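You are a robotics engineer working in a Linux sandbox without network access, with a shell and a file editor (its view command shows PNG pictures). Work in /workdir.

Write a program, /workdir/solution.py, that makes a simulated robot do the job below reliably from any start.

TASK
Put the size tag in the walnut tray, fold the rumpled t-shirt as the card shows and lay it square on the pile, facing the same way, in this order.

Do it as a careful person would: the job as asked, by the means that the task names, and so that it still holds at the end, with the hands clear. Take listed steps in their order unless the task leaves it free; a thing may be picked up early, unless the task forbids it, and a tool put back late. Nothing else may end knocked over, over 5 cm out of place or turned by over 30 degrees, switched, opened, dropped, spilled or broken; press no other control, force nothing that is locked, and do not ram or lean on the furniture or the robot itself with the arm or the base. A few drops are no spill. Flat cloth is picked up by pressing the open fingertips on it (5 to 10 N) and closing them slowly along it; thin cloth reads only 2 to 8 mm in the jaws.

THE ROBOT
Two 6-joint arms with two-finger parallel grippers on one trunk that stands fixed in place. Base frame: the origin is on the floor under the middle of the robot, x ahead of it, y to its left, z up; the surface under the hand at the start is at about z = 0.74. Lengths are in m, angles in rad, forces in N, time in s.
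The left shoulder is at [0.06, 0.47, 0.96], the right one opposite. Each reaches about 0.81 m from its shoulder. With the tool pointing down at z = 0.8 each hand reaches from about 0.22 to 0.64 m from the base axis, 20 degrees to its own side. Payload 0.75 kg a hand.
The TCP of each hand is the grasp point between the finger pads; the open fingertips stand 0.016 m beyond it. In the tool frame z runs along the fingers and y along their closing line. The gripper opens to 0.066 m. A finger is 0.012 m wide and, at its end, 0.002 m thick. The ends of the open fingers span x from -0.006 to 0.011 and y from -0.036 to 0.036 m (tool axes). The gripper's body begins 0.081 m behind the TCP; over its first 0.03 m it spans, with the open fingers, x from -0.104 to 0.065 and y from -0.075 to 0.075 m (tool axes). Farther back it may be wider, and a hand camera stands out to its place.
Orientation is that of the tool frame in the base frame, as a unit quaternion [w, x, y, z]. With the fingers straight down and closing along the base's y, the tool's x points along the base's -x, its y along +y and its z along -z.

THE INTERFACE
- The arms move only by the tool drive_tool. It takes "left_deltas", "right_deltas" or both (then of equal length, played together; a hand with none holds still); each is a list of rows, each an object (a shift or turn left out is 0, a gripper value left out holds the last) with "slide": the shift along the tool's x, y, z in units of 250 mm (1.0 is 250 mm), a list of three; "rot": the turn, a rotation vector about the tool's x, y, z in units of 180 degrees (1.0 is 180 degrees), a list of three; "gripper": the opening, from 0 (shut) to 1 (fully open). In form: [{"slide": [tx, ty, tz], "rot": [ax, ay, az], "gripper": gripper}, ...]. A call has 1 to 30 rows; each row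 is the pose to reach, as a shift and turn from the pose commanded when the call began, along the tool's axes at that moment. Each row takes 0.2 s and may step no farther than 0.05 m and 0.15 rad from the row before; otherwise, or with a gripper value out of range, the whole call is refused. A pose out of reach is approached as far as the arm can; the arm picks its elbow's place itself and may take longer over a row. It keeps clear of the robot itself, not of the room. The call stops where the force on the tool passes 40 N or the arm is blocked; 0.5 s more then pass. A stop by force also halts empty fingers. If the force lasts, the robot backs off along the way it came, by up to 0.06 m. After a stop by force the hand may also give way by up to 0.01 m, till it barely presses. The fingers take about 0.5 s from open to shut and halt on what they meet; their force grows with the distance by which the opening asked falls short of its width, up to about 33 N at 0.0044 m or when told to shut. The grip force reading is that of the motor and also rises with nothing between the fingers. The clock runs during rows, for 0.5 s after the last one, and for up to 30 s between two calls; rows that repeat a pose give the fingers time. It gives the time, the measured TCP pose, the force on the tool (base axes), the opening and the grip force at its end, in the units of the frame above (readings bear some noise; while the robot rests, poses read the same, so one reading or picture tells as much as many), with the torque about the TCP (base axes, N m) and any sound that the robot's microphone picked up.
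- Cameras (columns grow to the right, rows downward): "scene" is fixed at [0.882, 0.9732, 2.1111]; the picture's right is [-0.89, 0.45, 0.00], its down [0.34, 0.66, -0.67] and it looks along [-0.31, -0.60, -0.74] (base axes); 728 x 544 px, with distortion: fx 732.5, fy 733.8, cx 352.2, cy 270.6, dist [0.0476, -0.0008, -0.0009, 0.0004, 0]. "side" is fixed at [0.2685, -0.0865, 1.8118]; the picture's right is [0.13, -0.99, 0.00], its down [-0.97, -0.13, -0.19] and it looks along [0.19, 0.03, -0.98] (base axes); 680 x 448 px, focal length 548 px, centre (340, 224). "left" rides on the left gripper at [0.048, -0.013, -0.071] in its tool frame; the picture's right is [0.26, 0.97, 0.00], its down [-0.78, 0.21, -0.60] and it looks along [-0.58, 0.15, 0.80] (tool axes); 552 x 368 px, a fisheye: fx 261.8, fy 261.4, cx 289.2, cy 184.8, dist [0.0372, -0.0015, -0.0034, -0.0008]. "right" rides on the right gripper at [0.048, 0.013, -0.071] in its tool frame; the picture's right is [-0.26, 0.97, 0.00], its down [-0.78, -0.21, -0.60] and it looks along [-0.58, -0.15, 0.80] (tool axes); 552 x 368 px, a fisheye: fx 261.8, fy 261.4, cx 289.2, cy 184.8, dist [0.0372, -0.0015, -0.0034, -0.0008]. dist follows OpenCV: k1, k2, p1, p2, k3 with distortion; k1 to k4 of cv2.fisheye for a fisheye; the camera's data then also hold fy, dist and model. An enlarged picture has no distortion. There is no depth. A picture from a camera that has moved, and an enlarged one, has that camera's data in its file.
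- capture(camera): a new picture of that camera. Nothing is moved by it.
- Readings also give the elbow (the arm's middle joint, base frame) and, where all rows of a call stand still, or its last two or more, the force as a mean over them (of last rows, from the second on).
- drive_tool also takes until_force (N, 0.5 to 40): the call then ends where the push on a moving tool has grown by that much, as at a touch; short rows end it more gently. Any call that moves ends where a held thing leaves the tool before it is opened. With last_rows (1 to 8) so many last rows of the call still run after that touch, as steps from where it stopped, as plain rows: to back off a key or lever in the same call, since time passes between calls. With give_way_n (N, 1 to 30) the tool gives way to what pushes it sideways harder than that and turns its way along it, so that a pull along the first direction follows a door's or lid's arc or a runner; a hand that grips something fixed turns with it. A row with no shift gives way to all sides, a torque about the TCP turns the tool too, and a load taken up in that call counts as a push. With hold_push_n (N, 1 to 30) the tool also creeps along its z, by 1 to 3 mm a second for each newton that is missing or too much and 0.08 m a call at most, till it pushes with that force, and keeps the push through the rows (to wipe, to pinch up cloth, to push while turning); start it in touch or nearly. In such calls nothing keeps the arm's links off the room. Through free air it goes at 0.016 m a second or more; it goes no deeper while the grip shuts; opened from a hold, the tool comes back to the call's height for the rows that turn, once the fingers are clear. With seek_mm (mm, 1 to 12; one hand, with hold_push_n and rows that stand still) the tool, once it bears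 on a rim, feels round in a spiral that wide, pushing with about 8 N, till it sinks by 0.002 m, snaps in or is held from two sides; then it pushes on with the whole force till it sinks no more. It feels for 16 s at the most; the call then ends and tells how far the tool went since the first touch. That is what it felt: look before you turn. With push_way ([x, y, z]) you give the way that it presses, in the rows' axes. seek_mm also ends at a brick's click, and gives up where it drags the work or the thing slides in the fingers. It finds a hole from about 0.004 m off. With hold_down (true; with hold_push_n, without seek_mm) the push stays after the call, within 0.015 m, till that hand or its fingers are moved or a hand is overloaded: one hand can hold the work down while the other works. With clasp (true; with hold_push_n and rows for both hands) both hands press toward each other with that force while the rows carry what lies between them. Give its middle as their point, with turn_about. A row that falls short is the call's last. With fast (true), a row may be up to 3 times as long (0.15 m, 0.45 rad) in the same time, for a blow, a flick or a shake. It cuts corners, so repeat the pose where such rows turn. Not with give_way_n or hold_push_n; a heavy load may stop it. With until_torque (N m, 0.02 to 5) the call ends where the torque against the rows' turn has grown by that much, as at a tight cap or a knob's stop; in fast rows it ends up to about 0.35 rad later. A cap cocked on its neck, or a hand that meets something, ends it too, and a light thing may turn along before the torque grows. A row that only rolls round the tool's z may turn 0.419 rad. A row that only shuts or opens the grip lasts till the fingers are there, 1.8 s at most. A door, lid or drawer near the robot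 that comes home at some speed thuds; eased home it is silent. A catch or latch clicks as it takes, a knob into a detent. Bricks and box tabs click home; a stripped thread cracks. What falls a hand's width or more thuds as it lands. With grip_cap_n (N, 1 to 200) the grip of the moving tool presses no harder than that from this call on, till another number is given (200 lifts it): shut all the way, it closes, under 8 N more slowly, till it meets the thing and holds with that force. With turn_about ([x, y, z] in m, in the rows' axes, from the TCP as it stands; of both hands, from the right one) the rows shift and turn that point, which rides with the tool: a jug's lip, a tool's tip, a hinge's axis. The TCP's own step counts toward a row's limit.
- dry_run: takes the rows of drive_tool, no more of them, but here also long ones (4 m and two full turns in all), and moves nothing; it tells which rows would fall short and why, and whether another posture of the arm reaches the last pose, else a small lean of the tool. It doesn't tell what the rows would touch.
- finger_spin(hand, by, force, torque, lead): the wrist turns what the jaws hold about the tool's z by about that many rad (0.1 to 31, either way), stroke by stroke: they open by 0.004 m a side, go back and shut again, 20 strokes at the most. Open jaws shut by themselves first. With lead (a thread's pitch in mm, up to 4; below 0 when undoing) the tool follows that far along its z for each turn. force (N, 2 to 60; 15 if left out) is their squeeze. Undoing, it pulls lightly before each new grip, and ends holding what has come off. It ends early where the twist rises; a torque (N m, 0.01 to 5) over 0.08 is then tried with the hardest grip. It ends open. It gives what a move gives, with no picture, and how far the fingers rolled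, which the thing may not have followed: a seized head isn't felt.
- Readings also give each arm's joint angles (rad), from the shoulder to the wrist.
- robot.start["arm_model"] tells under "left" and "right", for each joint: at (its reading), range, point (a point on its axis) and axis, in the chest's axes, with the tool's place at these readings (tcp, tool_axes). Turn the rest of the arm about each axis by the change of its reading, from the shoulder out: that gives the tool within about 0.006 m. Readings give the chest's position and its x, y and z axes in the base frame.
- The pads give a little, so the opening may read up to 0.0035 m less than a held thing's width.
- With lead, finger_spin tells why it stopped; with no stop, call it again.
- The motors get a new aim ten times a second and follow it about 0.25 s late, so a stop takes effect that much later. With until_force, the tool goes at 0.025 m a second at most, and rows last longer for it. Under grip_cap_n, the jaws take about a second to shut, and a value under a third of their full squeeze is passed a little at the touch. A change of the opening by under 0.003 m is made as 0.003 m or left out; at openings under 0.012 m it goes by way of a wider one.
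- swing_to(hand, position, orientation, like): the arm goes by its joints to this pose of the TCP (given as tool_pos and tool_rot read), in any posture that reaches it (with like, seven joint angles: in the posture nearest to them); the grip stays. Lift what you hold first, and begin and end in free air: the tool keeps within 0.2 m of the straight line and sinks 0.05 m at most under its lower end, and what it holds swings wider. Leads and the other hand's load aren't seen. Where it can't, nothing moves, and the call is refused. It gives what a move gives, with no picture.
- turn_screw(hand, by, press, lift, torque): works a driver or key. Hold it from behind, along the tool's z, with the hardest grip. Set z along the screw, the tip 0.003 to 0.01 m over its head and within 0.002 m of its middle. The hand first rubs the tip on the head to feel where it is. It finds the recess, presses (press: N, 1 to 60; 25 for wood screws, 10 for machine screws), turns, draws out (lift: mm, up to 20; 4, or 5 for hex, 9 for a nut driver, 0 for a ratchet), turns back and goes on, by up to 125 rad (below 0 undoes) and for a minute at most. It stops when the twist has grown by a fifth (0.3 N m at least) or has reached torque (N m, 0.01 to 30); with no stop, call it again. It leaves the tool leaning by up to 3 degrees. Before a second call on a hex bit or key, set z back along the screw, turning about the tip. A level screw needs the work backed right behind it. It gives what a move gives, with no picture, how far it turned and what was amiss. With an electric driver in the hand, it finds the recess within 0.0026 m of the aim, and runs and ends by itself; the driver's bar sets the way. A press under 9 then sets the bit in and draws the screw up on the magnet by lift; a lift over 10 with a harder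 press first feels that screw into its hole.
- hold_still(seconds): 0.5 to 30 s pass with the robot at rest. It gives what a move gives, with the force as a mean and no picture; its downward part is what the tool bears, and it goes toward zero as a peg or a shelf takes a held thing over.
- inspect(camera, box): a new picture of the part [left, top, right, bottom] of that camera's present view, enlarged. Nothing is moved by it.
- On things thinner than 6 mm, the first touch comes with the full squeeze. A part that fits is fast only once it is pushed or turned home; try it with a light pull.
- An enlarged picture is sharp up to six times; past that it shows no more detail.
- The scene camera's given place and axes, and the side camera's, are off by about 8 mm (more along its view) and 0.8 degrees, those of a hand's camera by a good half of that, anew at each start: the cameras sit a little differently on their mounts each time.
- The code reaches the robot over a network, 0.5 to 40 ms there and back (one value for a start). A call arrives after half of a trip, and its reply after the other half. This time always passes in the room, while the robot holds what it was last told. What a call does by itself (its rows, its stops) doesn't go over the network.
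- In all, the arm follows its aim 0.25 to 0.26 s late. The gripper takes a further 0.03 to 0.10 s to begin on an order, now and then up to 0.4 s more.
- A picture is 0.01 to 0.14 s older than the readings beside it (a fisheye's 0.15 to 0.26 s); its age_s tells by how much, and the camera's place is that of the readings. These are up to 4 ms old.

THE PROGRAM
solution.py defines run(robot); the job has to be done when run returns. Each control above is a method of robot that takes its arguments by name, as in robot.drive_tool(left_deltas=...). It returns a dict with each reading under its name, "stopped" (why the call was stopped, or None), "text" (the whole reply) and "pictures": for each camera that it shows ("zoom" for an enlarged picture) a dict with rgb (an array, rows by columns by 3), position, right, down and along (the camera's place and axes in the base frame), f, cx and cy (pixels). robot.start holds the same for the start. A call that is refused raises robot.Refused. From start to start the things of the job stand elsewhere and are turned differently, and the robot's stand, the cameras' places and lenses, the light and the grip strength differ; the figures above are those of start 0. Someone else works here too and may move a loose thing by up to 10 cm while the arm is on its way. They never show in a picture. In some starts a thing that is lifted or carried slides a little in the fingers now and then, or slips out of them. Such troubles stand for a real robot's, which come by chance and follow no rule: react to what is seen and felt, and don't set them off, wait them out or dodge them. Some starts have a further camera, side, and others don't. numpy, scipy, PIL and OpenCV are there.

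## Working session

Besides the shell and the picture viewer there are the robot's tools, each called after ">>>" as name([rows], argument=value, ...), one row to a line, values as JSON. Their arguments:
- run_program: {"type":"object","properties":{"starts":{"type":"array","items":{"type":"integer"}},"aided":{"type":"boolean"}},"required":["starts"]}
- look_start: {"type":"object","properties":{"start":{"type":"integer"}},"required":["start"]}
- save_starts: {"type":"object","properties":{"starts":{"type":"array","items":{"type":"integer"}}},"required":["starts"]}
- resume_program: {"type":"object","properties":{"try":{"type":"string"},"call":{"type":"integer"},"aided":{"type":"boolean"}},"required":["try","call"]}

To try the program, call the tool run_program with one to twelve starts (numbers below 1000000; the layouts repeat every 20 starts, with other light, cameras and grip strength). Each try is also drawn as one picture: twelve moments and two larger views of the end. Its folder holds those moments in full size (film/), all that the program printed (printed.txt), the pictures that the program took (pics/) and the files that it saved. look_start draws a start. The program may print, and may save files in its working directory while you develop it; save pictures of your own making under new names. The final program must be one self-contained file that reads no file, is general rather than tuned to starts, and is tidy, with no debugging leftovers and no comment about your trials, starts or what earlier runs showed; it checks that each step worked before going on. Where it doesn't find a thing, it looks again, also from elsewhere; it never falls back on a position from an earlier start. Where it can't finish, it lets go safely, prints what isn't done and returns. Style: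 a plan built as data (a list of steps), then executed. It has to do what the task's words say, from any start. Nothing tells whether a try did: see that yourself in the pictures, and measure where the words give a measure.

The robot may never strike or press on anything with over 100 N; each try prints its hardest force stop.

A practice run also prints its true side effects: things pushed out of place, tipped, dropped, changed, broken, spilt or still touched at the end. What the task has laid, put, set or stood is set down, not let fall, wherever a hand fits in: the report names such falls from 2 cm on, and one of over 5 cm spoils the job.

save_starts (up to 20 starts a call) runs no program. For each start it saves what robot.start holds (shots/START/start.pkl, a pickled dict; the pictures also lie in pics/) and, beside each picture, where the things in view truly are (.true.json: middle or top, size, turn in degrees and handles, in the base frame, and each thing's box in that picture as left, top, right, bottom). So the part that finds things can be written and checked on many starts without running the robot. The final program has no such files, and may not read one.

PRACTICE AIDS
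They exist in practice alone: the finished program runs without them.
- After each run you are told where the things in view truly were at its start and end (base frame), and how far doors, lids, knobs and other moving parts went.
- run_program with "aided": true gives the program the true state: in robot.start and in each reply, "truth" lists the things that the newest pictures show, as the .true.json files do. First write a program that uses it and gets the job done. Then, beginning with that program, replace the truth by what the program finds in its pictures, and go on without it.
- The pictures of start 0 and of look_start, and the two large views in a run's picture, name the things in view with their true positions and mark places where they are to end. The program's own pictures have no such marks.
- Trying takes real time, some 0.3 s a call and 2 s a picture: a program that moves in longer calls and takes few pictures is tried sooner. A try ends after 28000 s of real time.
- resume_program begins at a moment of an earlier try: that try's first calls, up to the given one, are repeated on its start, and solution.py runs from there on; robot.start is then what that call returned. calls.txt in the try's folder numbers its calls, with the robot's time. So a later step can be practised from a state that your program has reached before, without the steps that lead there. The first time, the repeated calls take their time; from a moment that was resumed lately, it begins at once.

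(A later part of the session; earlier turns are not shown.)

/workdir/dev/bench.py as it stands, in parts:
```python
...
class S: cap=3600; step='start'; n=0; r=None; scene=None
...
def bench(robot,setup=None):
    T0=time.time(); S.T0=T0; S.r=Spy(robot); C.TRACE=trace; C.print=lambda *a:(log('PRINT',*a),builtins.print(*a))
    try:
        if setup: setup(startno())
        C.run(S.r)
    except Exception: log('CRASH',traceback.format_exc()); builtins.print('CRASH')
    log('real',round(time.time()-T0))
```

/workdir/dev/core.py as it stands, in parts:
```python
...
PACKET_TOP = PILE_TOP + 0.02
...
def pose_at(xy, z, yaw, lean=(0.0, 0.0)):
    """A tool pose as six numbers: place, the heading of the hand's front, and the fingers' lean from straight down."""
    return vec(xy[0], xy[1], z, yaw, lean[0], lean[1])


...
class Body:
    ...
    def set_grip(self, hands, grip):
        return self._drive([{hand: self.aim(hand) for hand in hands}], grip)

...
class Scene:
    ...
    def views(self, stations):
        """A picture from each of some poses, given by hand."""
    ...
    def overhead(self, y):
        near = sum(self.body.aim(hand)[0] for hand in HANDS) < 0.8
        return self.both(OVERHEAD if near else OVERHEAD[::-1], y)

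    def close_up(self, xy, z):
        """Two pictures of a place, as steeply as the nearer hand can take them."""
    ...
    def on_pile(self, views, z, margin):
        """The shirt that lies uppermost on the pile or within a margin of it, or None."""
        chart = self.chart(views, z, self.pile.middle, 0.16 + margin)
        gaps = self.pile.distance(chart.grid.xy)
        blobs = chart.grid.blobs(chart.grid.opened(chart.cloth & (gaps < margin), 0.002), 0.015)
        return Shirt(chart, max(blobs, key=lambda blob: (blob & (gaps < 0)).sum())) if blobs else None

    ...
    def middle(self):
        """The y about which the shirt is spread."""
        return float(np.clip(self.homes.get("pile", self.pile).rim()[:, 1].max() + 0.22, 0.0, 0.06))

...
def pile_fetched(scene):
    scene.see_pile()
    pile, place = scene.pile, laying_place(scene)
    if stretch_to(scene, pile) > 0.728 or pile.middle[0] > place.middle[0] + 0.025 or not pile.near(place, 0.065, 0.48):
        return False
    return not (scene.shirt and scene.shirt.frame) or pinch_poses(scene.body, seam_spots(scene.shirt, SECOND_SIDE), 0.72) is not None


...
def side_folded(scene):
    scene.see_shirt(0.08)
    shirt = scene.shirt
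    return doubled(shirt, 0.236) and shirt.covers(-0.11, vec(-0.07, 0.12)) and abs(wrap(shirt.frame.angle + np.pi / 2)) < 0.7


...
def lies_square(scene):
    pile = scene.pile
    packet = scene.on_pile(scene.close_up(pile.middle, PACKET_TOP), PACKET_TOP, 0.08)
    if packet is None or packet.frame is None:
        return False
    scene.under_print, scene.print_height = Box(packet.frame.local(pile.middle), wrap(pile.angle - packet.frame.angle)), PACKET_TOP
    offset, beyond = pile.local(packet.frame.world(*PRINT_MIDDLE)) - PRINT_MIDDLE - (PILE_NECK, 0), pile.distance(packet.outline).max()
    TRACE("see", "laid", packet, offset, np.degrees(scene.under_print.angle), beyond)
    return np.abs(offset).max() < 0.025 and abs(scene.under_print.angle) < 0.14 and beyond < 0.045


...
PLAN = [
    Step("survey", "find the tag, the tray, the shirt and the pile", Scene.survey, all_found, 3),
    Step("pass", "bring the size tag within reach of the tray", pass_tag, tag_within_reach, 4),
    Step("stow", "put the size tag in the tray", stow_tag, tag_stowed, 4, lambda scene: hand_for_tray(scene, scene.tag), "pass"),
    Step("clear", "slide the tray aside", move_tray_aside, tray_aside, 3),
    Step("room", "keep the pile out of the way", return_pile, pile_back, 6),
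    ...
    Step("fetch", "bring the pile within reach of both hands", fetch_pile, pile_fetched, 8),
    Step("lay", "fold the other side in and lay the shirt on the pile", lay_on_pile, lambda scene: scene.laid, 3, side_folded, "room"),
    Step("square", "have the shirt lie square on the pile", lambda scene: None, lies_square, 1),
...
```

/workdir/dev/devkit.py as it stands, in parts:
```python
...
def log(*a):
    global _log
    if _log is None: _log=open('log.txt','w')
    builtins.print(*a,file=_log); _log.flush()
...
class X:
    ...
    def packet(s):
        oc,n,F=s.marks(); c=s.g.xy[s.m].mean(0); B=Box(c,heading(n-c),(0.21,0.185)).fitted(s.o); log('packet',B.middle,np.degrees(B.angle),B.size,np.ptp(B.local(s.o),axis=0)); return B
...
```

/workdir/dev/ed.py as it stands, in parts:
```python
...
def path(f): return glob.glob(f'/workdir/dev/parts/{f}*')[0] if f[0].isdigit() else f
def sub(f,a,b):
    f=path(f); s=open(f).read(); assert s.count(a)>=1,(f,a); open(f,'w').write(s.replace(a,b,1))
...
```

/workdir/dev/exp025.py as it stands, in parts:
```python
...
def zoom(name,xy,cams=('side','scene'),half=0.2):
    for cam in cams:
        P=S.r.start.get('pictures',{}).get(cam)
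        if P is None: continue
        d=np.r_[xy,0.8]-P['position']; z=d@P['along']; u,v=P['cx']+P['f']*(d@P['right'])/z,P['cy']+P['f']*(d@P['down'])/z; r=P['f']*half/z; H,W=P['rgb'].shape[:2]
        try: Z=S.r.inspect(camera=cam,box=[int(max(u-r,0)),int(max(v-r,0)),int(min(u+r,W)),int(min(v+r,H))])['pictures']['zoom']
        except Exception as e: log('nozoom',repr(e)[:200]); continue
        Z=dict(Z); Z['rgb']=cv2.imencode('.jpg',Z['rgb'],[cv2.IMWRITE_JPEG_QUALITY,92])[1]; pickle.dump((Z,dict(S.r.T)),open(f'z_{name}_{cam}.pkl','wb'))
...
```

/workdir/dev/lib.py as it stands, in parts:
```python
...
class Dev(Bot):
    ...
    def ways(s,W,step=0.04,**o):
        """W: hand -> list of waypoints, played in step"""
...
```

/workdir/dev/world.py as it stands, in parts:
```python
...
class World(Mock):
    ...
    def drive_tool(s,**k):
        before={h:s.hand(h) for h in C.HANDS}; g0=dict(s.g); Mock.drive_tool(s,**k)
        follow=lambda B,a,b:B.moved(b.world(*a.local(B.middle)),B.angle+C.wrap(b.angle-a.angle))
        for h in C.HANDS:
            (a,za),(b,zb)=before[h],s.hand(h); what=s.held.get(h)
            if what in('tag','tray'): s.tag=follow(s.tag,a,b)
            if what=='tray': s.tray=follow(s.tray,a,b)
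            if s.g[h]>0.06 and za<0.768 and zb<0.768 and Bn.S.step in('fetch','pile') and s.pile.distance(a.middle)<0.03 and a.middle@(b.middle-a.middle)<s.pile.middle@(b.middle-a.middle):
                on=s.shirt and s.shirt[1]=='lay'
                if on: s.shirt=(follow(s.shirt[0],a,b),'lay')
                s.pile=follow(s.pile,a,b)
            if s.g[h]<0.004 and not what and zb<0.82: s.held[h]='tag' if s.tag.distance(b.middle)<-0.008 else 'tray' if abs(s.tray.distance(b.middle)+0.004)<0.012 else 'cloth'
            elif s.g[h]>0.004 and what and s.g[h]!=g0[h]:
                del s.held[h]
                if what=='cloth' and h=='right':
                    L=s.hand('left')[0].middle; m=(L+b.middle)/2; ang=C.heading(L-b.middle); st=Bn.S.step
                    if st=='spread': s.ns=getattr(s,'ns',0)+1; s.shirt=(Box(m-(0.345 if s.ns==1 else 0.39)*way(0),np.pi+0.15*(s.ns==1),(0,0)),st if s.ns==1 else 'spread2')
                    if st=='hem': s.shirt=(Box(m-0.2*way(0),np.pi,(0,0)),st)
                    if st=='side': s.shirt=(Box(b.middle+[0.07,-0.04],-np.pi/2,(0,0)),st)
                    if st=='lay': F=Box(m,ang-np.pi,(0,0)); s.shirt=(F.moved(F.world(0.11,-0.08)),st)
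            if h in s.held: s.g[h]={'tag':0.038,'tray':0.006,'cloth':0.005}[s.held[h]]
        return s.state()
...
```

```bash
cd /workdir/dev; cat parts/55_scene.py parts/60_things.py
```

```text
# ---------------------------------------------------------------- keeping track


class Scene:
    """Where things were last seen, and the ways of looking again."""

    def __init__(self, body):
        self.body, self.eyes, self.surveys = body, None, 0
        self.edge = self.left_end = self.card = None
        self.tag = self.tray = self.pile = self.heap = self.shirt = None
        self.tag_set_down, self.laid, self.homes = False, False, {}
        self.under_print, self.print_height = Box((-PILE_NECK, 0), 0), PILE_TOP

    def views(self, stations):
        """A picture from each of some poses, given by hand."""
        body, views = self.body, []
        for poses in stations:
            ways = {h: [poses.get(h, mirrored(h, *PARKED))] for h in HANDS}
            if not body.move(ways, 1.0, rest=1):
                body.move(ways, 1.0, rest=1)
            body.realign()
            views += [body.view(hand) for hand in poses]
        TRACE("views", views)
        return views

    def both(self, rows, y=0.0):
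        return self.views([{hand: mirrored(hand, *row, y) for hand in HANDS} for row in rows])

    def overhead(self, y):
        near = sum(self.body.aim(hand)[0] for hand in HANDS) < 0.8
        return self.both(OVERHEAD if near else OVERHEAD[::-1], y)

    def close_up(self, xy, z):
        """Two pictures of a place, as steeply as the nearer hand can take them."""
        hand = "left" if xy[1] > 0 else "right"
        bearing, stations = self.body.arms[hand].bearing(xy), []
        tilts = np.array(sorted(np.arange(-0.5, 0.9, 0.05), key=abs))[:, None]
        for yaw in bearing + np.sign(self.body.aim(hand)[3] - bearing + 1e-9) * vec(0.9, -0.7):
            places = xy - 0.25 * np.sin(tilts) * way(bearing) + 0.03 * way(yaw)
            poses = np.c_[places, z + 0.25 * np.cos(tilts), yaw + 0 * tilts, tilts * way(bearing) - 0.25 * way(yaw)]
            stations.append({hand: poses[self.body.fits(hand, poses, 1.0).argmax()]})
        return self.views(stations)

    def chart(self, views, z, xy=None, radius=0.2):
        """The views laid on the plane at height z: about one place, or over all of the table."""
        grid = Grid((0.12, 0.95), (-0.72, 0.6), 0.003) if xy is None else Grid.around(xy, radius)
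        return Chart(grid, views, self.eyes, z)

    def survey(self):
        """Calibrates the arms and finds all things; each time from a little elsewhere."""
        views = self.both(SURVEY, (0.0, -0.04, 0.04)[self.surveys % 3])
        self.surveys += 1
        self.eyes = {hand: Eye([view for view in views if view.hand == hand]) for hand in HANDS}
        calibrate(views, {hand: eye.field for hand, eye in self.eyes.items()})
        chart = self.chart(views, TABLE + 0.002)
        (self.edge, self.left_end), self.card = find_table(chart), find_card(chart)
        if self.card:
            for height in (0.05, 0.12, 0.19, 0.265):
                back = 0.56 * (height - 0.05)
                tier = Box(self.card.world(back / 2, 0), self.card.angle, (0.2 - back, max(self.card.size[1], 0.43)))
                self.body.room["card", height] = (tier, TABLE + height)
        self.put("pile", find_pile(self.chart(views, PILE_TOP - 0.017)), PILE_TOP)
        self.put("tray", find_tray(self.chart(views, TRAY_RIM - 0.004)), TRAY_RIM)
        if self.pile and self.tray:
            heap = chart.grid.blobs(chart.footprint & (self.pile.distance(chart.grid.xy) > 0.015), 0.005)
            if heap:
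                self.heap = chart.grid.outline(heap[0])
                self.body.room["heap"] = (Box(chart.grid.xy[heap[0]].mean(0), 0, (0.11, 0.11)), TABLE + 0.1)
            self.tag = self.tag_in(views)
        TRACE("survey", self.edge, self.left_end, self.card, self.pile, self.tray, self.tag)

    def put(self, name, box, top):
        setattr(self, name, box)
        if box:
            self.body.room[name] = (box, top)

    def support(self, xy):
        """The height of what a small thing at this place rests on."""
        return PILE_TOP if self.pile.distance(xy) < 0 else TRAY_FLOOR if self.tray.distance(xy) < 0 else TABLE

    def tag_in(self, views, xy=None, radius=0.12):
        if xy is None:
            chart = self.chart(views, PILE_TOP + TAG_HEIGHT)
            tag = find_tag(chart, self.pile.distance(chart.grid.xy) < 0)
            chart = self.chart(views, TABLE + TAG_HEIGHT)
            tag = tag or find_tag(chart, chart.grid.xy[..., 0] > self.edge)
            return tag and self.tag_in(views, tag.middle, 0.04)
        chart = self.chart(views, self.support(xy) + TAG_HEIGHT, xy, radius + 0.07)
        tag = find_tag(chart, np.linalg.norm(chart.grid.xy - xy, axis=2) < radius)
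        return self.tag_in(views, tag.middle, 0.03) if tag and radius > 0.05 else tag

    def see_tag(self, views=None):
        """Looks for the tag where it should be, and then everywhere."""
        tag = self.tag_in(views or self.close_up(self.tag.middle, self.support(self.tag.middle)), self.tag.middle)
        if tag is None:
            views = self.both(SURVEY)
            self.see_tray(views)
            tag = self.tag_in(views)
        if tag is None:
            raise Failed("the size tag is not to be seen")
        self.tag = tag
        TRACE("see", "tag", tag)

    def see_tray(self, views=None):
        """Looks for the tray where it should be, and then everywhere."""
        views = views or self.close_up(self.tray.middle, TRAY_RIM)
        tray = find_tray(self.chart(views, TRAY_RIM - 0.004, self.tray.middle, 0.25))
        tray = tray or find_tray(self.chart(self.both(SURVEY), TRAY_RIM - 0.004))
        if tray is None:
            raise Failed("the tray is not to be seen")
        self.put("tray", Box(tray.middle, self.tray.angle + wrap(tray.angle - self.tray.angle, np.pi / 2), TRAY_SIZE), TRAY_RIM)
        TRACE("see", "tray", self.tray)

    def on_pile(self, views, z, margin):
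        """The shirt that lies uppermost on the pile or within a margin of it, or None."""
        chart = self.chart(views, z, self.pile.middle, 0.16 + margin)
        gaps = self.pile.distance(chart.grid.xy)
        blobs = chart.grid.blobs(chart.grid.opened(chart.cloth & (gaps < margin), 0.002), 0.015)
        return Shirt(chart, max(blobs, key=lambda blob: (blob & (gaps < 0)).sum())) if blobs else None

    def see_pile(self, views=None):
        """Finds the pile by the print on top of it: where it should be, and then farther off."""
        for margin in (0.06, 0.14):
            top = self.on_pile(views or self.close_up(self.pile.middle, self.print_height), self.print_height, margin)
            if top and top.frame and abs(wrap(top.frame.angle - self.pile.angle, np.pi)) < 0.8:
                pile = Box(top.frame.world(*self.under_print.middle), top.frame.angle + self.under_print.angle, PILE_SIZE)
                TRACE("see", "pile", pile, round(top.match, 2))
                return self.put("pile", pile, self.print_height)
            views = self.both(SURVEY) if margin < 0.1 else None
        raise Failed("the pile is not to be seen")

    def see_shirt(self, y):
        """Finds the largest piece of cloth beside the pile, and gives the views."""
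        for shift in (0.0, -0.08, 0.08):
            views = self.overhead(y + shift)
            chart = Chart(Grid((0.14, 0.82), (y - 0.42, y + 0.42)), views, self.eyes, TABLE + 0.005)
            beside = self.pile.distance(chart.grid.xy) > 0.012
            blobs = chart.grid.blobs(chart.grid.opened(chart.cloth & beside, 0.002), 0.012)
            if blobs:
                self.shirt = Shirt(chart, blobs[0])
                TRACE("see", "shirt", self.shirt)
                return views
        raise Failed("the shirt is not to be seen")

    def middle(self):
        """The y about which the shirt is spread."""
        return float(np.clip(self.homes.get("pile", self.pile).rim()[:, 1].max() + 0.22, 0.0, 0.06))

    def farthest(self, y):
        """How far ahead cloth can be laid about this y."""
        if self.card is None:
            return 0.69
        foot = self.card.world(-0.1, vec(-0.5, 0.5) * max(self.card.size[1], 0.43))
        return min(0.69, np.interp([y - 0.15, y + 0.15], foot[:, 1], foot[:, 0]).min() - 0.02)


# ---------------------------------------------------------------- the tag and the tray

CARRYING = TABLE + 0.145


def grasps(body, hand, box, z, grip):
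    """Poses that close across a box, for each lean and either way round, and their cost: infinite where they don't fit."""
    flip, lean = (a.ravel() for a in np.meshgrid((0, np.pi), np.arange(-0.7, 0.75, 0.1)))
    bearing = body.arms[hand].bearing(box.middle)
    swing = wrap(box.angle + flip - bearing)
    poses = level(box.middle, z, bearing + swing, lean)
    fits = body.fits(hand, poses, grip) & body.arms[hand].reaches(shifted(poses, -0.012 * UP)) & (np.abs(swing) < 2.4)
    return poses, np.where(fits, np.abs(lean) + 0.15 * np.abs(swing), np.inf)


def transfer(body, hand, start, start_z, goals, goal_z, grip):
    """The best poses for taking a box and putting it at one of some goals, and that goal; or None."""
    takes, effort = grasps(body, hand, start, start_z, grip)
    best = (np.inf, None)
    for goal in goals:
        puts, cost = grasps(body, hand, goal, goal_z, grip)
        i = (cost + effort).argmin()
        if (cost + effort)[i] < best[0]:
            best = ((cost + effort)[i], (takes[i], puts[i], goal))
    return best[1]


def tag_transfer(scene, hand, tag, goals):
    return transfer(scene.body, hand, tag, scene.support(tag.middle) + 0.003, goals, scene.support(goals[0].middle) + 0.001, 1.0)


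def in_tray(scene):
    return [scene.tag.moved(scene.tray.middle, scene.tray.angle + k * np.pi / 2) for k in range(4)]


def hand_for_tray(scene, tag):
    return next((hand for hand in HANDS if tag_transfer(scene, hand, tag, in_tray(scene))), None)


def carry_tag(scene, hand, goals):
    body = scene.body
    take, _, _ = tag_transfer(scene, hand, scene.tag, goals)
    body.alone(hand, backed(take, 0.1), 1.0)
    tag = scene.tag_in([body.view(hand)], scene.tag.middle, 0.05)
    TRACE("see", "hover", tag)
    if tag and not tag.near(scene.tag, 0.02, 0.3, np.pi):
        raise Failed("the size tag has been moved")
    take, put, goal = tag_transfer(scene, hand, tag or scene.tag, goals) or tag_transfer(scene, hand, scene.tag, goals)
    scene.tag_set_down = False
    if not (body.arrive(hand, take) and body.set_grip([hand], 0.0) and 0.012 < body.opening(hand) < 0.046):
        body.let_go([hand], 1.0)
        raise Failed("the size tag was missed")
    TRACE("took", hand, body.opening(hand), body.pose(hand) - take)
    scene.tag = goal
    held = body.move({hand: [raised(take, CARRYING), raised(put, CARRYING)]}, step=0.04) and body.opening(hand) > 0.012
    if body.opening(hand) > 0.012:
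        scene.tag_set_down = body.arrive(hand, put) and held and body.opening(hand) > 0.012
    TRACE("put", hand, body.opening(hand), body.pose(hand) - put, body.state[hand + "_force"])
    body.let_go([hand], 0.9)


def free_spots(scene):
    """Places and headings for the tag on the bare table between the arms, the best first."""
    grid = Grid((0.28, 0.58), (-0.24, 0.24), 0.01)
    gaps = [grid.distance(grid.filled(scene.heap)), scene.pile.distance(grid.xy), scene.tray.distance(grid.xy), grid.xy[..., 0] - scene.edge]
    far = np.max([np.linalg.norm(grid.xy - arm.shoulder[:2], axis=2) for arm in scene.body.arms.values()], axis=0)
    spots = []
    for angle in np.arange(0, np.pi, np.pi / 6):
        rim = np.vstack([Box((0, 0), angle, size).rim() for size in (TAG_SIZE, (0.02, 0.09))])
        room = grid.read(np.min(gaps, axis=0), grid.xy[:, :, None] + rim).min(-1)
        good = (room > 0.004) & (far < 0.7)
        spots += [(cost, xy, angle) for cost, xy in zip((np.maximum(far, 0.6) - 3 * np.minimum(room, 0.025))[good], grid.xy[good])]
    return [Box(xy, angle, TAG_SIZE) for _, xy, angle in sorted(spots, key=lambda spot: spot[0])]


def pass_tag(scene):
    """Where no hand reaches both the tag and the tray, one lays the tag out for the other."""
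    if hand_for_tray(scene, scene.tag):
        return
    hand = "left" if scene.tag.middle[1] > 0 else "right"
    for spot in free_spots(scene)[:600]:
        goals = [spot, spot.moved(spot.middle, spot.angle + np.pi)]
        if tag_transfer(scene, hand, scene.tag, goals) and hand_for_tray(scene, spot):
            TRACE("spot", spot)
            return carry_tag(scene, hand, goals)
    raise Failed("there is no free spot for the size tag")


def tag_within_reach(scene):
    scene.see_tag()
    return hand_for_tray(scene, scene.tag) is not None


def stow_tag(scene):
    hand = hand_for_tray(scene, scene.tag)
    if hand is None:
        raise Failed("the size tag lies out of reach")
    carry_tag(scene, hand, in_tray(scene))


def tag_stowed(scene):
    views = scene.close_up(scene.tray.middle, TRAY_RIM)
    scene.see_tray(views)
    scene.see_tag(views)
    return scene.tag_set_down and scene.tray.distance(scene.tag.rim()).max() < -0.002


def slide_tray(scene, goal):
    """Takes the tray by a wall that the tag leaves free, and slides it over the table."""
    body, tray = scene.body, scene.tray
    options = []
    for angle in tray.angle + np.arange(4) * np.pi / 2:
        wall = Box(tray.middle + (TRAY_SIZE[0] / 2 - 0.004) * way(angle + np.pi / 2), angle, (0.02, 0.04))
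        poses = transfer(body, "left", wall, TRAY_FLOOR + 0.004, [wall.moved(wall.middle + goal - tray.middle)], TRAY_FLOOR + 0.004, 0.45)
        if poses:
            options.append((max(0.035 - scene.tag.distance(wall.middle), 0) + 0.01 * np.linalg.norm(poses[0][4:]), poses))
    if not options:
        raise Failed("the tray lies out of reach")
    take, put, _ = min(options, key=lambda option: option[0])[1]
    body.alone("left", shifted(take, 0.12 * UP), 0.45)
    if body.arrive("left", take) and body.set_grip(["left"], 0.0) and 0.002 < body.opening("left") < 0.014:
        TRACE("took", "tray", body.opening("left"), body.pose("left") - take)
        body.move({"left": [body.aim("left") + put - take]}, step=0.025)
        scene.tag, scene.tray = scene.tag.moved(scene.tag.middle + goal - tray.middle), tray.moved(goal)
    TRACE("put", "tray", body.opening("left"), body.pose("left") - put, body.state["left_force"])
    body.let_go(["left"], 0.45)


def tray_in_way(scene):
    """How far the tray reaches into the place where the shirt is folded."""
    return max(scene.middle() + 0.245, 0.29) - scene.tray.rim()[:, 1].min()


def move_tray_aside(scene):
    if tray_in_way(scene) > 0:
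        scene.homes.setdefault("tray", scene.tray)
        x, y = scene.tray.middle
        slide_tray(scene, vec(np.clip(x, 0.38, 0.5), min(y + tray_in_way(scene) + 0.025, scene.left_end - 0.07)))


def tray_aside(scene):
    if "tray" in scene.homes:
        scene.see_tray()
    return tray_in_way(scene) < 0.005


def move_tray_back(scene):
    if "tray" in scene.homes:
        views = scene.close_up(scene.tray.middle, TRAY_RIM)
        scene.see_tray(views)
        scene.tag = scene.tag_in(views, scene.tray.middle, 0.05) or scene.tag
        slide_tray(scene, scene.homes["tray"].middle)


def tray_back(scene):
    scene.see_tray()
    return scene.tray.near(scene.homes.get("tray", scene.tray), 0.025, 0.35)


# ---------------------------------------------------------------- the pile


# Where two fingertips push the pile: which way, how far behind its middle, and how sharply it can then be steered (rad/m).
Face = namedtuple("Face", "angle depth steering")
FACES = [Face(k * np.pi / 2, depth, 4.0) for k, depth in enumerate((0.113, 0.096, 0.127, 0.092))]
FACES += [Face(-0.62, 0.11, 1.5), Face(np.pi - 0.56, 0.126, 0.5)]


def stroke(start, face, length, spin, bow=0.0):
    """Rows of the pile's place and heading while it is pushed along like a cart."""
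    parts = np.linspace(0, 1, 13)
    turns = start[2] + spin * parts + bow * np.sin(np.pi * parts)
    steps = way(face.angle + (turns[1:] + turns[:-1]) / 2).T * length / 12
    return np.c_[start[:2] + np.cumsum(np.vstack([(0, 0), steps]), axis=0), turns]


def strokes_to(start, goal):
    """The faces from which the pile can be steered towards a goal, each with its stroke."""
    shift = goal[:2] - start[:2]
    for face, slack in product(FACES, (-0.15, -0.07, 0, 0.07, 0.15)):
        forward = shift @ way(start[2] + face.angle)
        if forward > 0.008:
            most = face.steering * forward
            spin = np.clip(wrap(goal[2] + slack - start[2]), -most, most)
            aside = wrap(heading(shift) - start[2] - face.angle - spin / 2)
            bow = np.clip(aside * np.pi / 2, *vec(-1, 1) * (most - abs(spin)) / np.pi)
            chord = stroke(start, face, 1, spin, bow)[-1, :2] - start[:2]
            yield face, stroke(start, face, shift @ chord / (chord @ chord), spin, bow)


def routes(start, goal, edge):
    """Ways of getting the pile nearer a goal in one stroke or two, the best first."""

    def miss(row):
        turned, too_far = abs(wrap(row[2] - goal[2])), max(row[0] - goal[0], 0)
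        return np.linalg.norm(row[:2] - goal[:2]) + too_far + 0.1 * turned + 0.2 * max(turned - 0.2, 0)

    def cost(route):
        track = np.vstack([rows for _, rows in route])
        astray = np.abs(track[:, :2] - (start + goal)[:2] / 2) - np.abs(start - goal)[:2] / 2
        overhang = min(edge + 0.105, start[0]) - track[:, 0].min()
        effort = 0.008 * np.abs(np.diff(track[:, 2])).sum() + 0.018 * len(route)
        return miss(track[-1]) + max(astray.max() - 0.025, 0) + 4 * max(overhang, 0) + effort

    firsts = product(FACES, np.arange(0.04, 0.25, 0.03), (-0.7, 0, 0.7))
    firsts = [(face, stroke(start, face, length, part * face.steering * length)) for face, length, part in firsts]
    found = [[push] for push in firsts + list(strokes_to(start, goal))]
    found += [[first, last] for first in firsts for last in strokes_to(first[1][-1], goal)]
    return sorted((route for route in found if miss(route[-1][1][-1]) < miss(start)), key=cost)


def pushing_poses(body, face, rows, leans):
    """A hand that can make a stroke with its open fingertips low against the pile, and its poses; or None."""
    facings = rows[:, 2] + face.angle
    places = rows[:, :2] - face.depth * way(facings).T
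    for hand, flip in product(HANDS[::-1], (0, 1)):
        bearing = body.arms[hand].bearing(places[0])
        yaws = facings - facings[0] + bearing + wrap(facings[0] + flip * np.pi - bearing)
        poses = np.vstack([level(places, TABLE + 0.007, yaws, lean * (1 - 2 * flip)) for lean in leans])
        good = (body.fits(hand, poses, 1.0) & body.arms[hand].reaches(shifted(poses, -0.008 * UP))).reshape(len(leans), -1)
        if good.any(0).all():
            poses = poses[good.argmax(0) * len(rows) + np.arange(len(rows))]
            start = body.eased(hand, shifted(poses[0], at(-0.04 * way(facings[0]), 0.011)), 1.0)
            if start is not None:
                return hand, np.vstack([start, (start + poses[0]) / 2, poses])
    return None


def first_stroke(scene, goal, lean):
    """How the best route begins that the hands can follow, with reach to spare for its second stroke."""
    body, pile = scene.body, scene.pile
    found, tried = routes(at(pile.middle, pile.angle), at(goal.middle, goal.angle), scene.edge), {}

    def poses_for(push, least):
        if (id(push), least) not in tried:
            tried[id(push), least] = pushing_poses(body, *push, sorted(np.arange(least, 0.8, 0.05), key=lambda other: abs(other - lean)))
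        return tried[id(push), least]

    for least, route in product((lean - 0.35, lean - 0.7), found):
        if poses_for(route[0], least) and all(poses_for(push, least + 0.15) for push in route[1:]):
            TRACE("push", poses_for(route[0], least)[0], pile, [(FACES.index(face), rows[-1]) for face, rows in route], "goal", goal, *poses_for(route[0], least)[1][[2, -1]], len(tried))
            return route[0] + poses_for(route[0], least)
    raise Failed("the pile lies out of reach")


def push_pile(scene, goal, lean):
    """Pushes the pile one stroke nearer a goal. Fingers that lean keep clear of a shirt on top."""
    body = scene.body
    body.room.pop("pile", None)
    face, rows, hand, poses = first_stroke(scene, goal, lean)
    body.alone(hand, raised(poses[0], CARRYING), 1.0)
    going, sag = body.arrive(hand, poses[0]), body.sag(hand)
    for part in np.split(poses[1:], [1, 2, 4, 6, 8, 11]):
        on_table = min(part[:, 0].min(), body.aim(hand)[0]) > scene.edge + 0.01  # there the fingertips had better touch than ride up
        going = going and body.skim(hand, part, (sag - 0.012, sag + (0.003 if on_table else 0.015)))
    done = -1 if going else np.linalg.norm(poses[2:, :2] - body.pose(hand)[:2], axis=1).argmin()
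    scene.pile = scene.pile.moved(rows[done, :2], rows[done, 2])
    TRACE("pushed", body.pose(hand) - poses[-1], body.state[hand + "_force"])
    away = shifted(body.aim(hand), at(-0.035 * way(scene.pile.angle + face.angle), 0.005))
    body.move({hand: [away, raised(away, CARRYING)]})


def stretch_to(scene, pile):
    """How far the left hand has to reach to lay the shirt on the pile there."""
    return np.linalg.norm(pile.world(-0.094, -0.115) - scene.body.arms["left"].shoulder[:2])


def laying_place(scene):
    """Where both hands can lay the shirt on the pile, as far as may be from the shirt."""
    places = (Box((max(0.405, scene.edge + 0.11), y), -0.3, PILE_SIZE) for y in np.arange(-0.2, 0.1, 0.002))
    return next(place for place in places if stretch_to(scene, place) < 0.705)


def fetch_pile(scene):
    if "pile" not in scene.homes:
        scene.see_pile()
        scene.homes["pile"] = scene.pile
    push_pile(scene, laying_place(scene), 0.2)


def pile_fetched(scene):
    scene.see_pile()
    pile, place = scene.pile, laying_place(scene)
    if stretch_to(scene, pile) > 0.728 or pile.middle[0] > place.middle[0] + 0.025 or not pile.near(place, 0.065, 0.48):
        return False
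    return not (scene.shirt and scene.shirt.frame) or pinch_poses(scene.body, seam_spots(scene.shirt, SECOND_SIDE), 0.72) is not None


def return_pile(scene):
    if "pile" in scene.homes:
        push_pile(scene, scene.homes["pile"], 0.42)


def pile_back(scene):
    if "pile" in scene.homes:
        scene.see_pile()
    return scene.pile.near(scene.homes.get("pile", scene.pile), 0.026, 0.3)
```

```bash
cd /workdir/dev; cat > exp030.py <<'EOF'
import sys; sys.path.insert(0,'/workdir/dev')
import numpy as np, core as C
from core import *
from bench import bench, S, log
from exp025 import zoom
# start -> (step, which carry of that step (0 lift, 1 lay), poses passed, hand): the wrapper opens that hand once, to practise the recovery
DROP={220:('lay',0,3,'left'),221:('lay',0,4,'right'),223:('lay',0,2,'left'),226:('lay',0,6,'left'),227:('lay',1,5,'right'),231:('lay',0,5,'left'),232:('lay',1,2,'left'),
      234:('side',0,4,'left'),235:('hem',0,4,'right'),238:('side',1,3,'right')}
def setup(k):
    oldsq=C.lies_square
    def sq(scene):
        ok=oldsq(scene); scene.overhead(scene.pile.middle[1]); scene.views([{}]); zoom('laid',scene.pile.middle); return ok
    def park(scene): C.park(scene); scene.views([{'right':pose_at((0.33,-0.1),1.05,0.3)}]); zoom('end',scene.pile.middle)
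    if not hasattr(S,'plan0'): S.plan0=list(C.PLAN); S.carry0=C.carry
    C.PLAN[:]=[s._replace(check=sq) if s.key=='square' else s._replace(action=park) if s.key=='park' else s for s in S.plan0]
    S.nc=0
    def carry(body,ways,step,rest=0):
        d=DROP.get(k)
        if d and S.step==d[0]:
            S.nc+=1
            if S.nc==d[1]+1:
                S.carry0(body,{h:w[:d[2]] for h,w in ways.items()},step)
                log('DROP',d); body.set_grip([d[3]],0.3); body.set_grip([d[3]],0.0); return False
        return S.carry0(body,ways,step,rest)
    C.carry=carry
S.cap=5700
def run(robot): bench(robot,setup)
EOF
sed -i "s/Bn.S.step in('fetch','pile')/Bn.S.step in('fetch','pile','room')/" world.py
(EXP=exp030 OMP_NUM_THREADS=1 python3 world.py 220 227 234 > /tmp/w1.txt 2>&1 &) ; EXP=exp030 OMP_NUM_THREADS=1 python3 world.py 229 235 226 > /tmp/w2.txt 2>&1; sleep 20; cat /tmp/w1.txt /tmp/w2.txt
```

```text
The job is done.
229 t 235 cpu 45 survey pass stow clear room spread hem side fetch! fetch lay square pile tray park | off [0. 1.] [0. 0.]
Trying to fold the hem to the collar: the cloth slipped out of the fingers and was put back.
The job is done.
235 t 282 cpu 45 survey pass stow clear room spread hem side fetch! fetch lay square pile! pile tray park | off [19. -9.] [0. 0.]
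Trying to fold the other side in and lay the shirt on the pile: the cloth slipped out of the fingers and was put back.
The job is done.
226 t 407 cpu 59 survey pass stow clear room spread hem side fetch lay! room spread! spread hem side fetch lay square pile tray park | off [-0. -0.] [-0.  0.]
```

```bash
cd /workdir/dev; sleep 45; cat /tmp/w1.txt
```

```text
Trying to fold the other side in and lay the shirt on the pile: the cloth slipped out of the fingers and was put back.
The job is done.
220 t 491 cpu 77 survey pass stow clear room spread hem side fetch! fetch lay! room! room spread! spread hem side fetch! fetch lay square pile! pile tray park | off [-6. 15.] [-0.  0.]
Trying to fold the other side in and lay the shirt on the pile: the cloth slipped out of the fingers and was put back.
The job is done.
227 t 531 cpu 74 survey pass stow clear room spread hem side fetch! fetch lay! room! room! room spread! spread hem side fetch! fetch lay square pile! pile! pile tray park | off [-0. -0.] [0. 0.]
Trying to fold one side and sleeve in: the cloth slipped out of the fingers and was put back.
Trying to fold the other side in and lay the shirt on the pile: the cloth lies out of reach.
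Trying to fold the other side in and lay the shirt on the pile: the cloth lies out of reach.
Trying to fold the other side in and lay the shirt on the pile: the cloth lies out of reach.
Not done: bring the pile within reach of both hands; fold the other side in and lay the shirt on the pile.
234 t 374 cpu 55 survey pass stow clear room spread hem side fetch! fetch! fetch! fetch! fetch! fetch! fetch! fetch! lay! lay! lay! square pile! pile tray park | off [ 0. -0.] [-0.  0.]
```

```bash
cd /workdir/dev; python3 - <<'EOF'
from ed import *
sub('80','''def park(scene):''','''def ready_to_lay(scene):
    return side_folded(scene) and pile_fetched(scene)


def park(scene):''')
sub('80','lambda scene: scene.laid, 3, side_folded, "room")','lambda scene: scene.laid, 3, ready_to_lay, "room")')
sub('70','''    packet = scene.on_pile(scene.close_up(pile.middle, PACKET_TOP), PACKET_TOP, 0.08)
    if packet is None or packet.frame is None:''','''    packet = scene.laid and scene.on_pile(scene.close_up(pile.middle, PACKET_TOP), PACKET_TOP, 0.08)
    if not packet or packet.frame is None:''')
EOF
python3 build.py; (EXP=exp030 OMP_NUM_THREADS=1 python3 world.py 234 > /tmp/w1.txt 2>&1 &) ; EXP=exp030 OMP_NUM_THREADS=1 python3 world.py 231 > /tmp/w2.txt 2>&1; sleep 25; cat /tmp/w1.txt /tmp/w2.txt; cat parts/36_shirt.py | head -30
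```

```text
Trying to fold the other side in and lay the shirt on the pile: the cloth slipped out of the fingers and was put back.
The job is done.
231 t 399 cpu 112 survey pass stow clear room spread hem side fetch! fetch lay! room spread! spread hem side fetch lay square pile tray park | off [-21.   2.] [0. 0.]
# ---------------------------------------------------------------- the shirt

# The shirt's own frame: its origin is the back of the neck, "along" runs from the hem up, "across" to the left of that.
HEM, HALF_WIDTH, COLLAR_TIP = -0.415, 0.155, (0.0135, 0.054)
PRINT_MIDDLE = vec(-0.11, 0)
PRINT = [  # the signpost and its caption: along from and to, across from and to, how white
    (-0.165, -0.1455, -0.049, 0.049, 0.75),
    (-0.14, -0.132, -0.017, 0.017, 1),
    (-0.132, -0.0565, -0.004, 0.004, 1),
    (-0.1065, -0.0875, -0.0235, 0.036, 1),
    (-0.084, -0.063, -0.037, 0.0235, 1),
]


def print_model(points):
    """How white the print is at these points of the shirt's own frame."""
    along, across = np.moveaxis(points, -1, 0)
    depths = [np.minimum(np.minimum(along - a, b - along), np.minimum(across - c, d - across)) for a, b, c, d, _ in PRINT]
    return np.max([white[4] * np.clip(0.5 + depth / 0.005, 0, 1) for depth, white in zip(depths, PRINT)], axis=0)


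def find_print(chart, mask):
    """The shirt's own frame as its print tells it, how well the print matches, and how much it is distorted."""
    grid = chart.grid
    green = np.median(chart.green[mask])
    ink = np.float32(np.clip((0.85 * green - chart.green) / (0.6 * green), 0, 1) * (grid.distance(mask) < -0.006))
    ink = cv2.GaussianBlur(ink, (0, 0), 0.001 / grid.cell)
    middle = np.unravel_index(cv2.blur(ink, (int(0.12 / grid.cell),) * 2).argmax(), ink.shape)
    reach = int(0.08 / grid.cell)
    crop = tuple(slice(max(i - 2 * reach, 0), i + 2 * reach) for i in middle)
```

```bash
cd /workdir/dev; cat /tmp/w1.txt; cp -r parts parts_030; cp core.py core_030.py; cp exp030.py /workdir/solution.py
```

```text
(no output)
```

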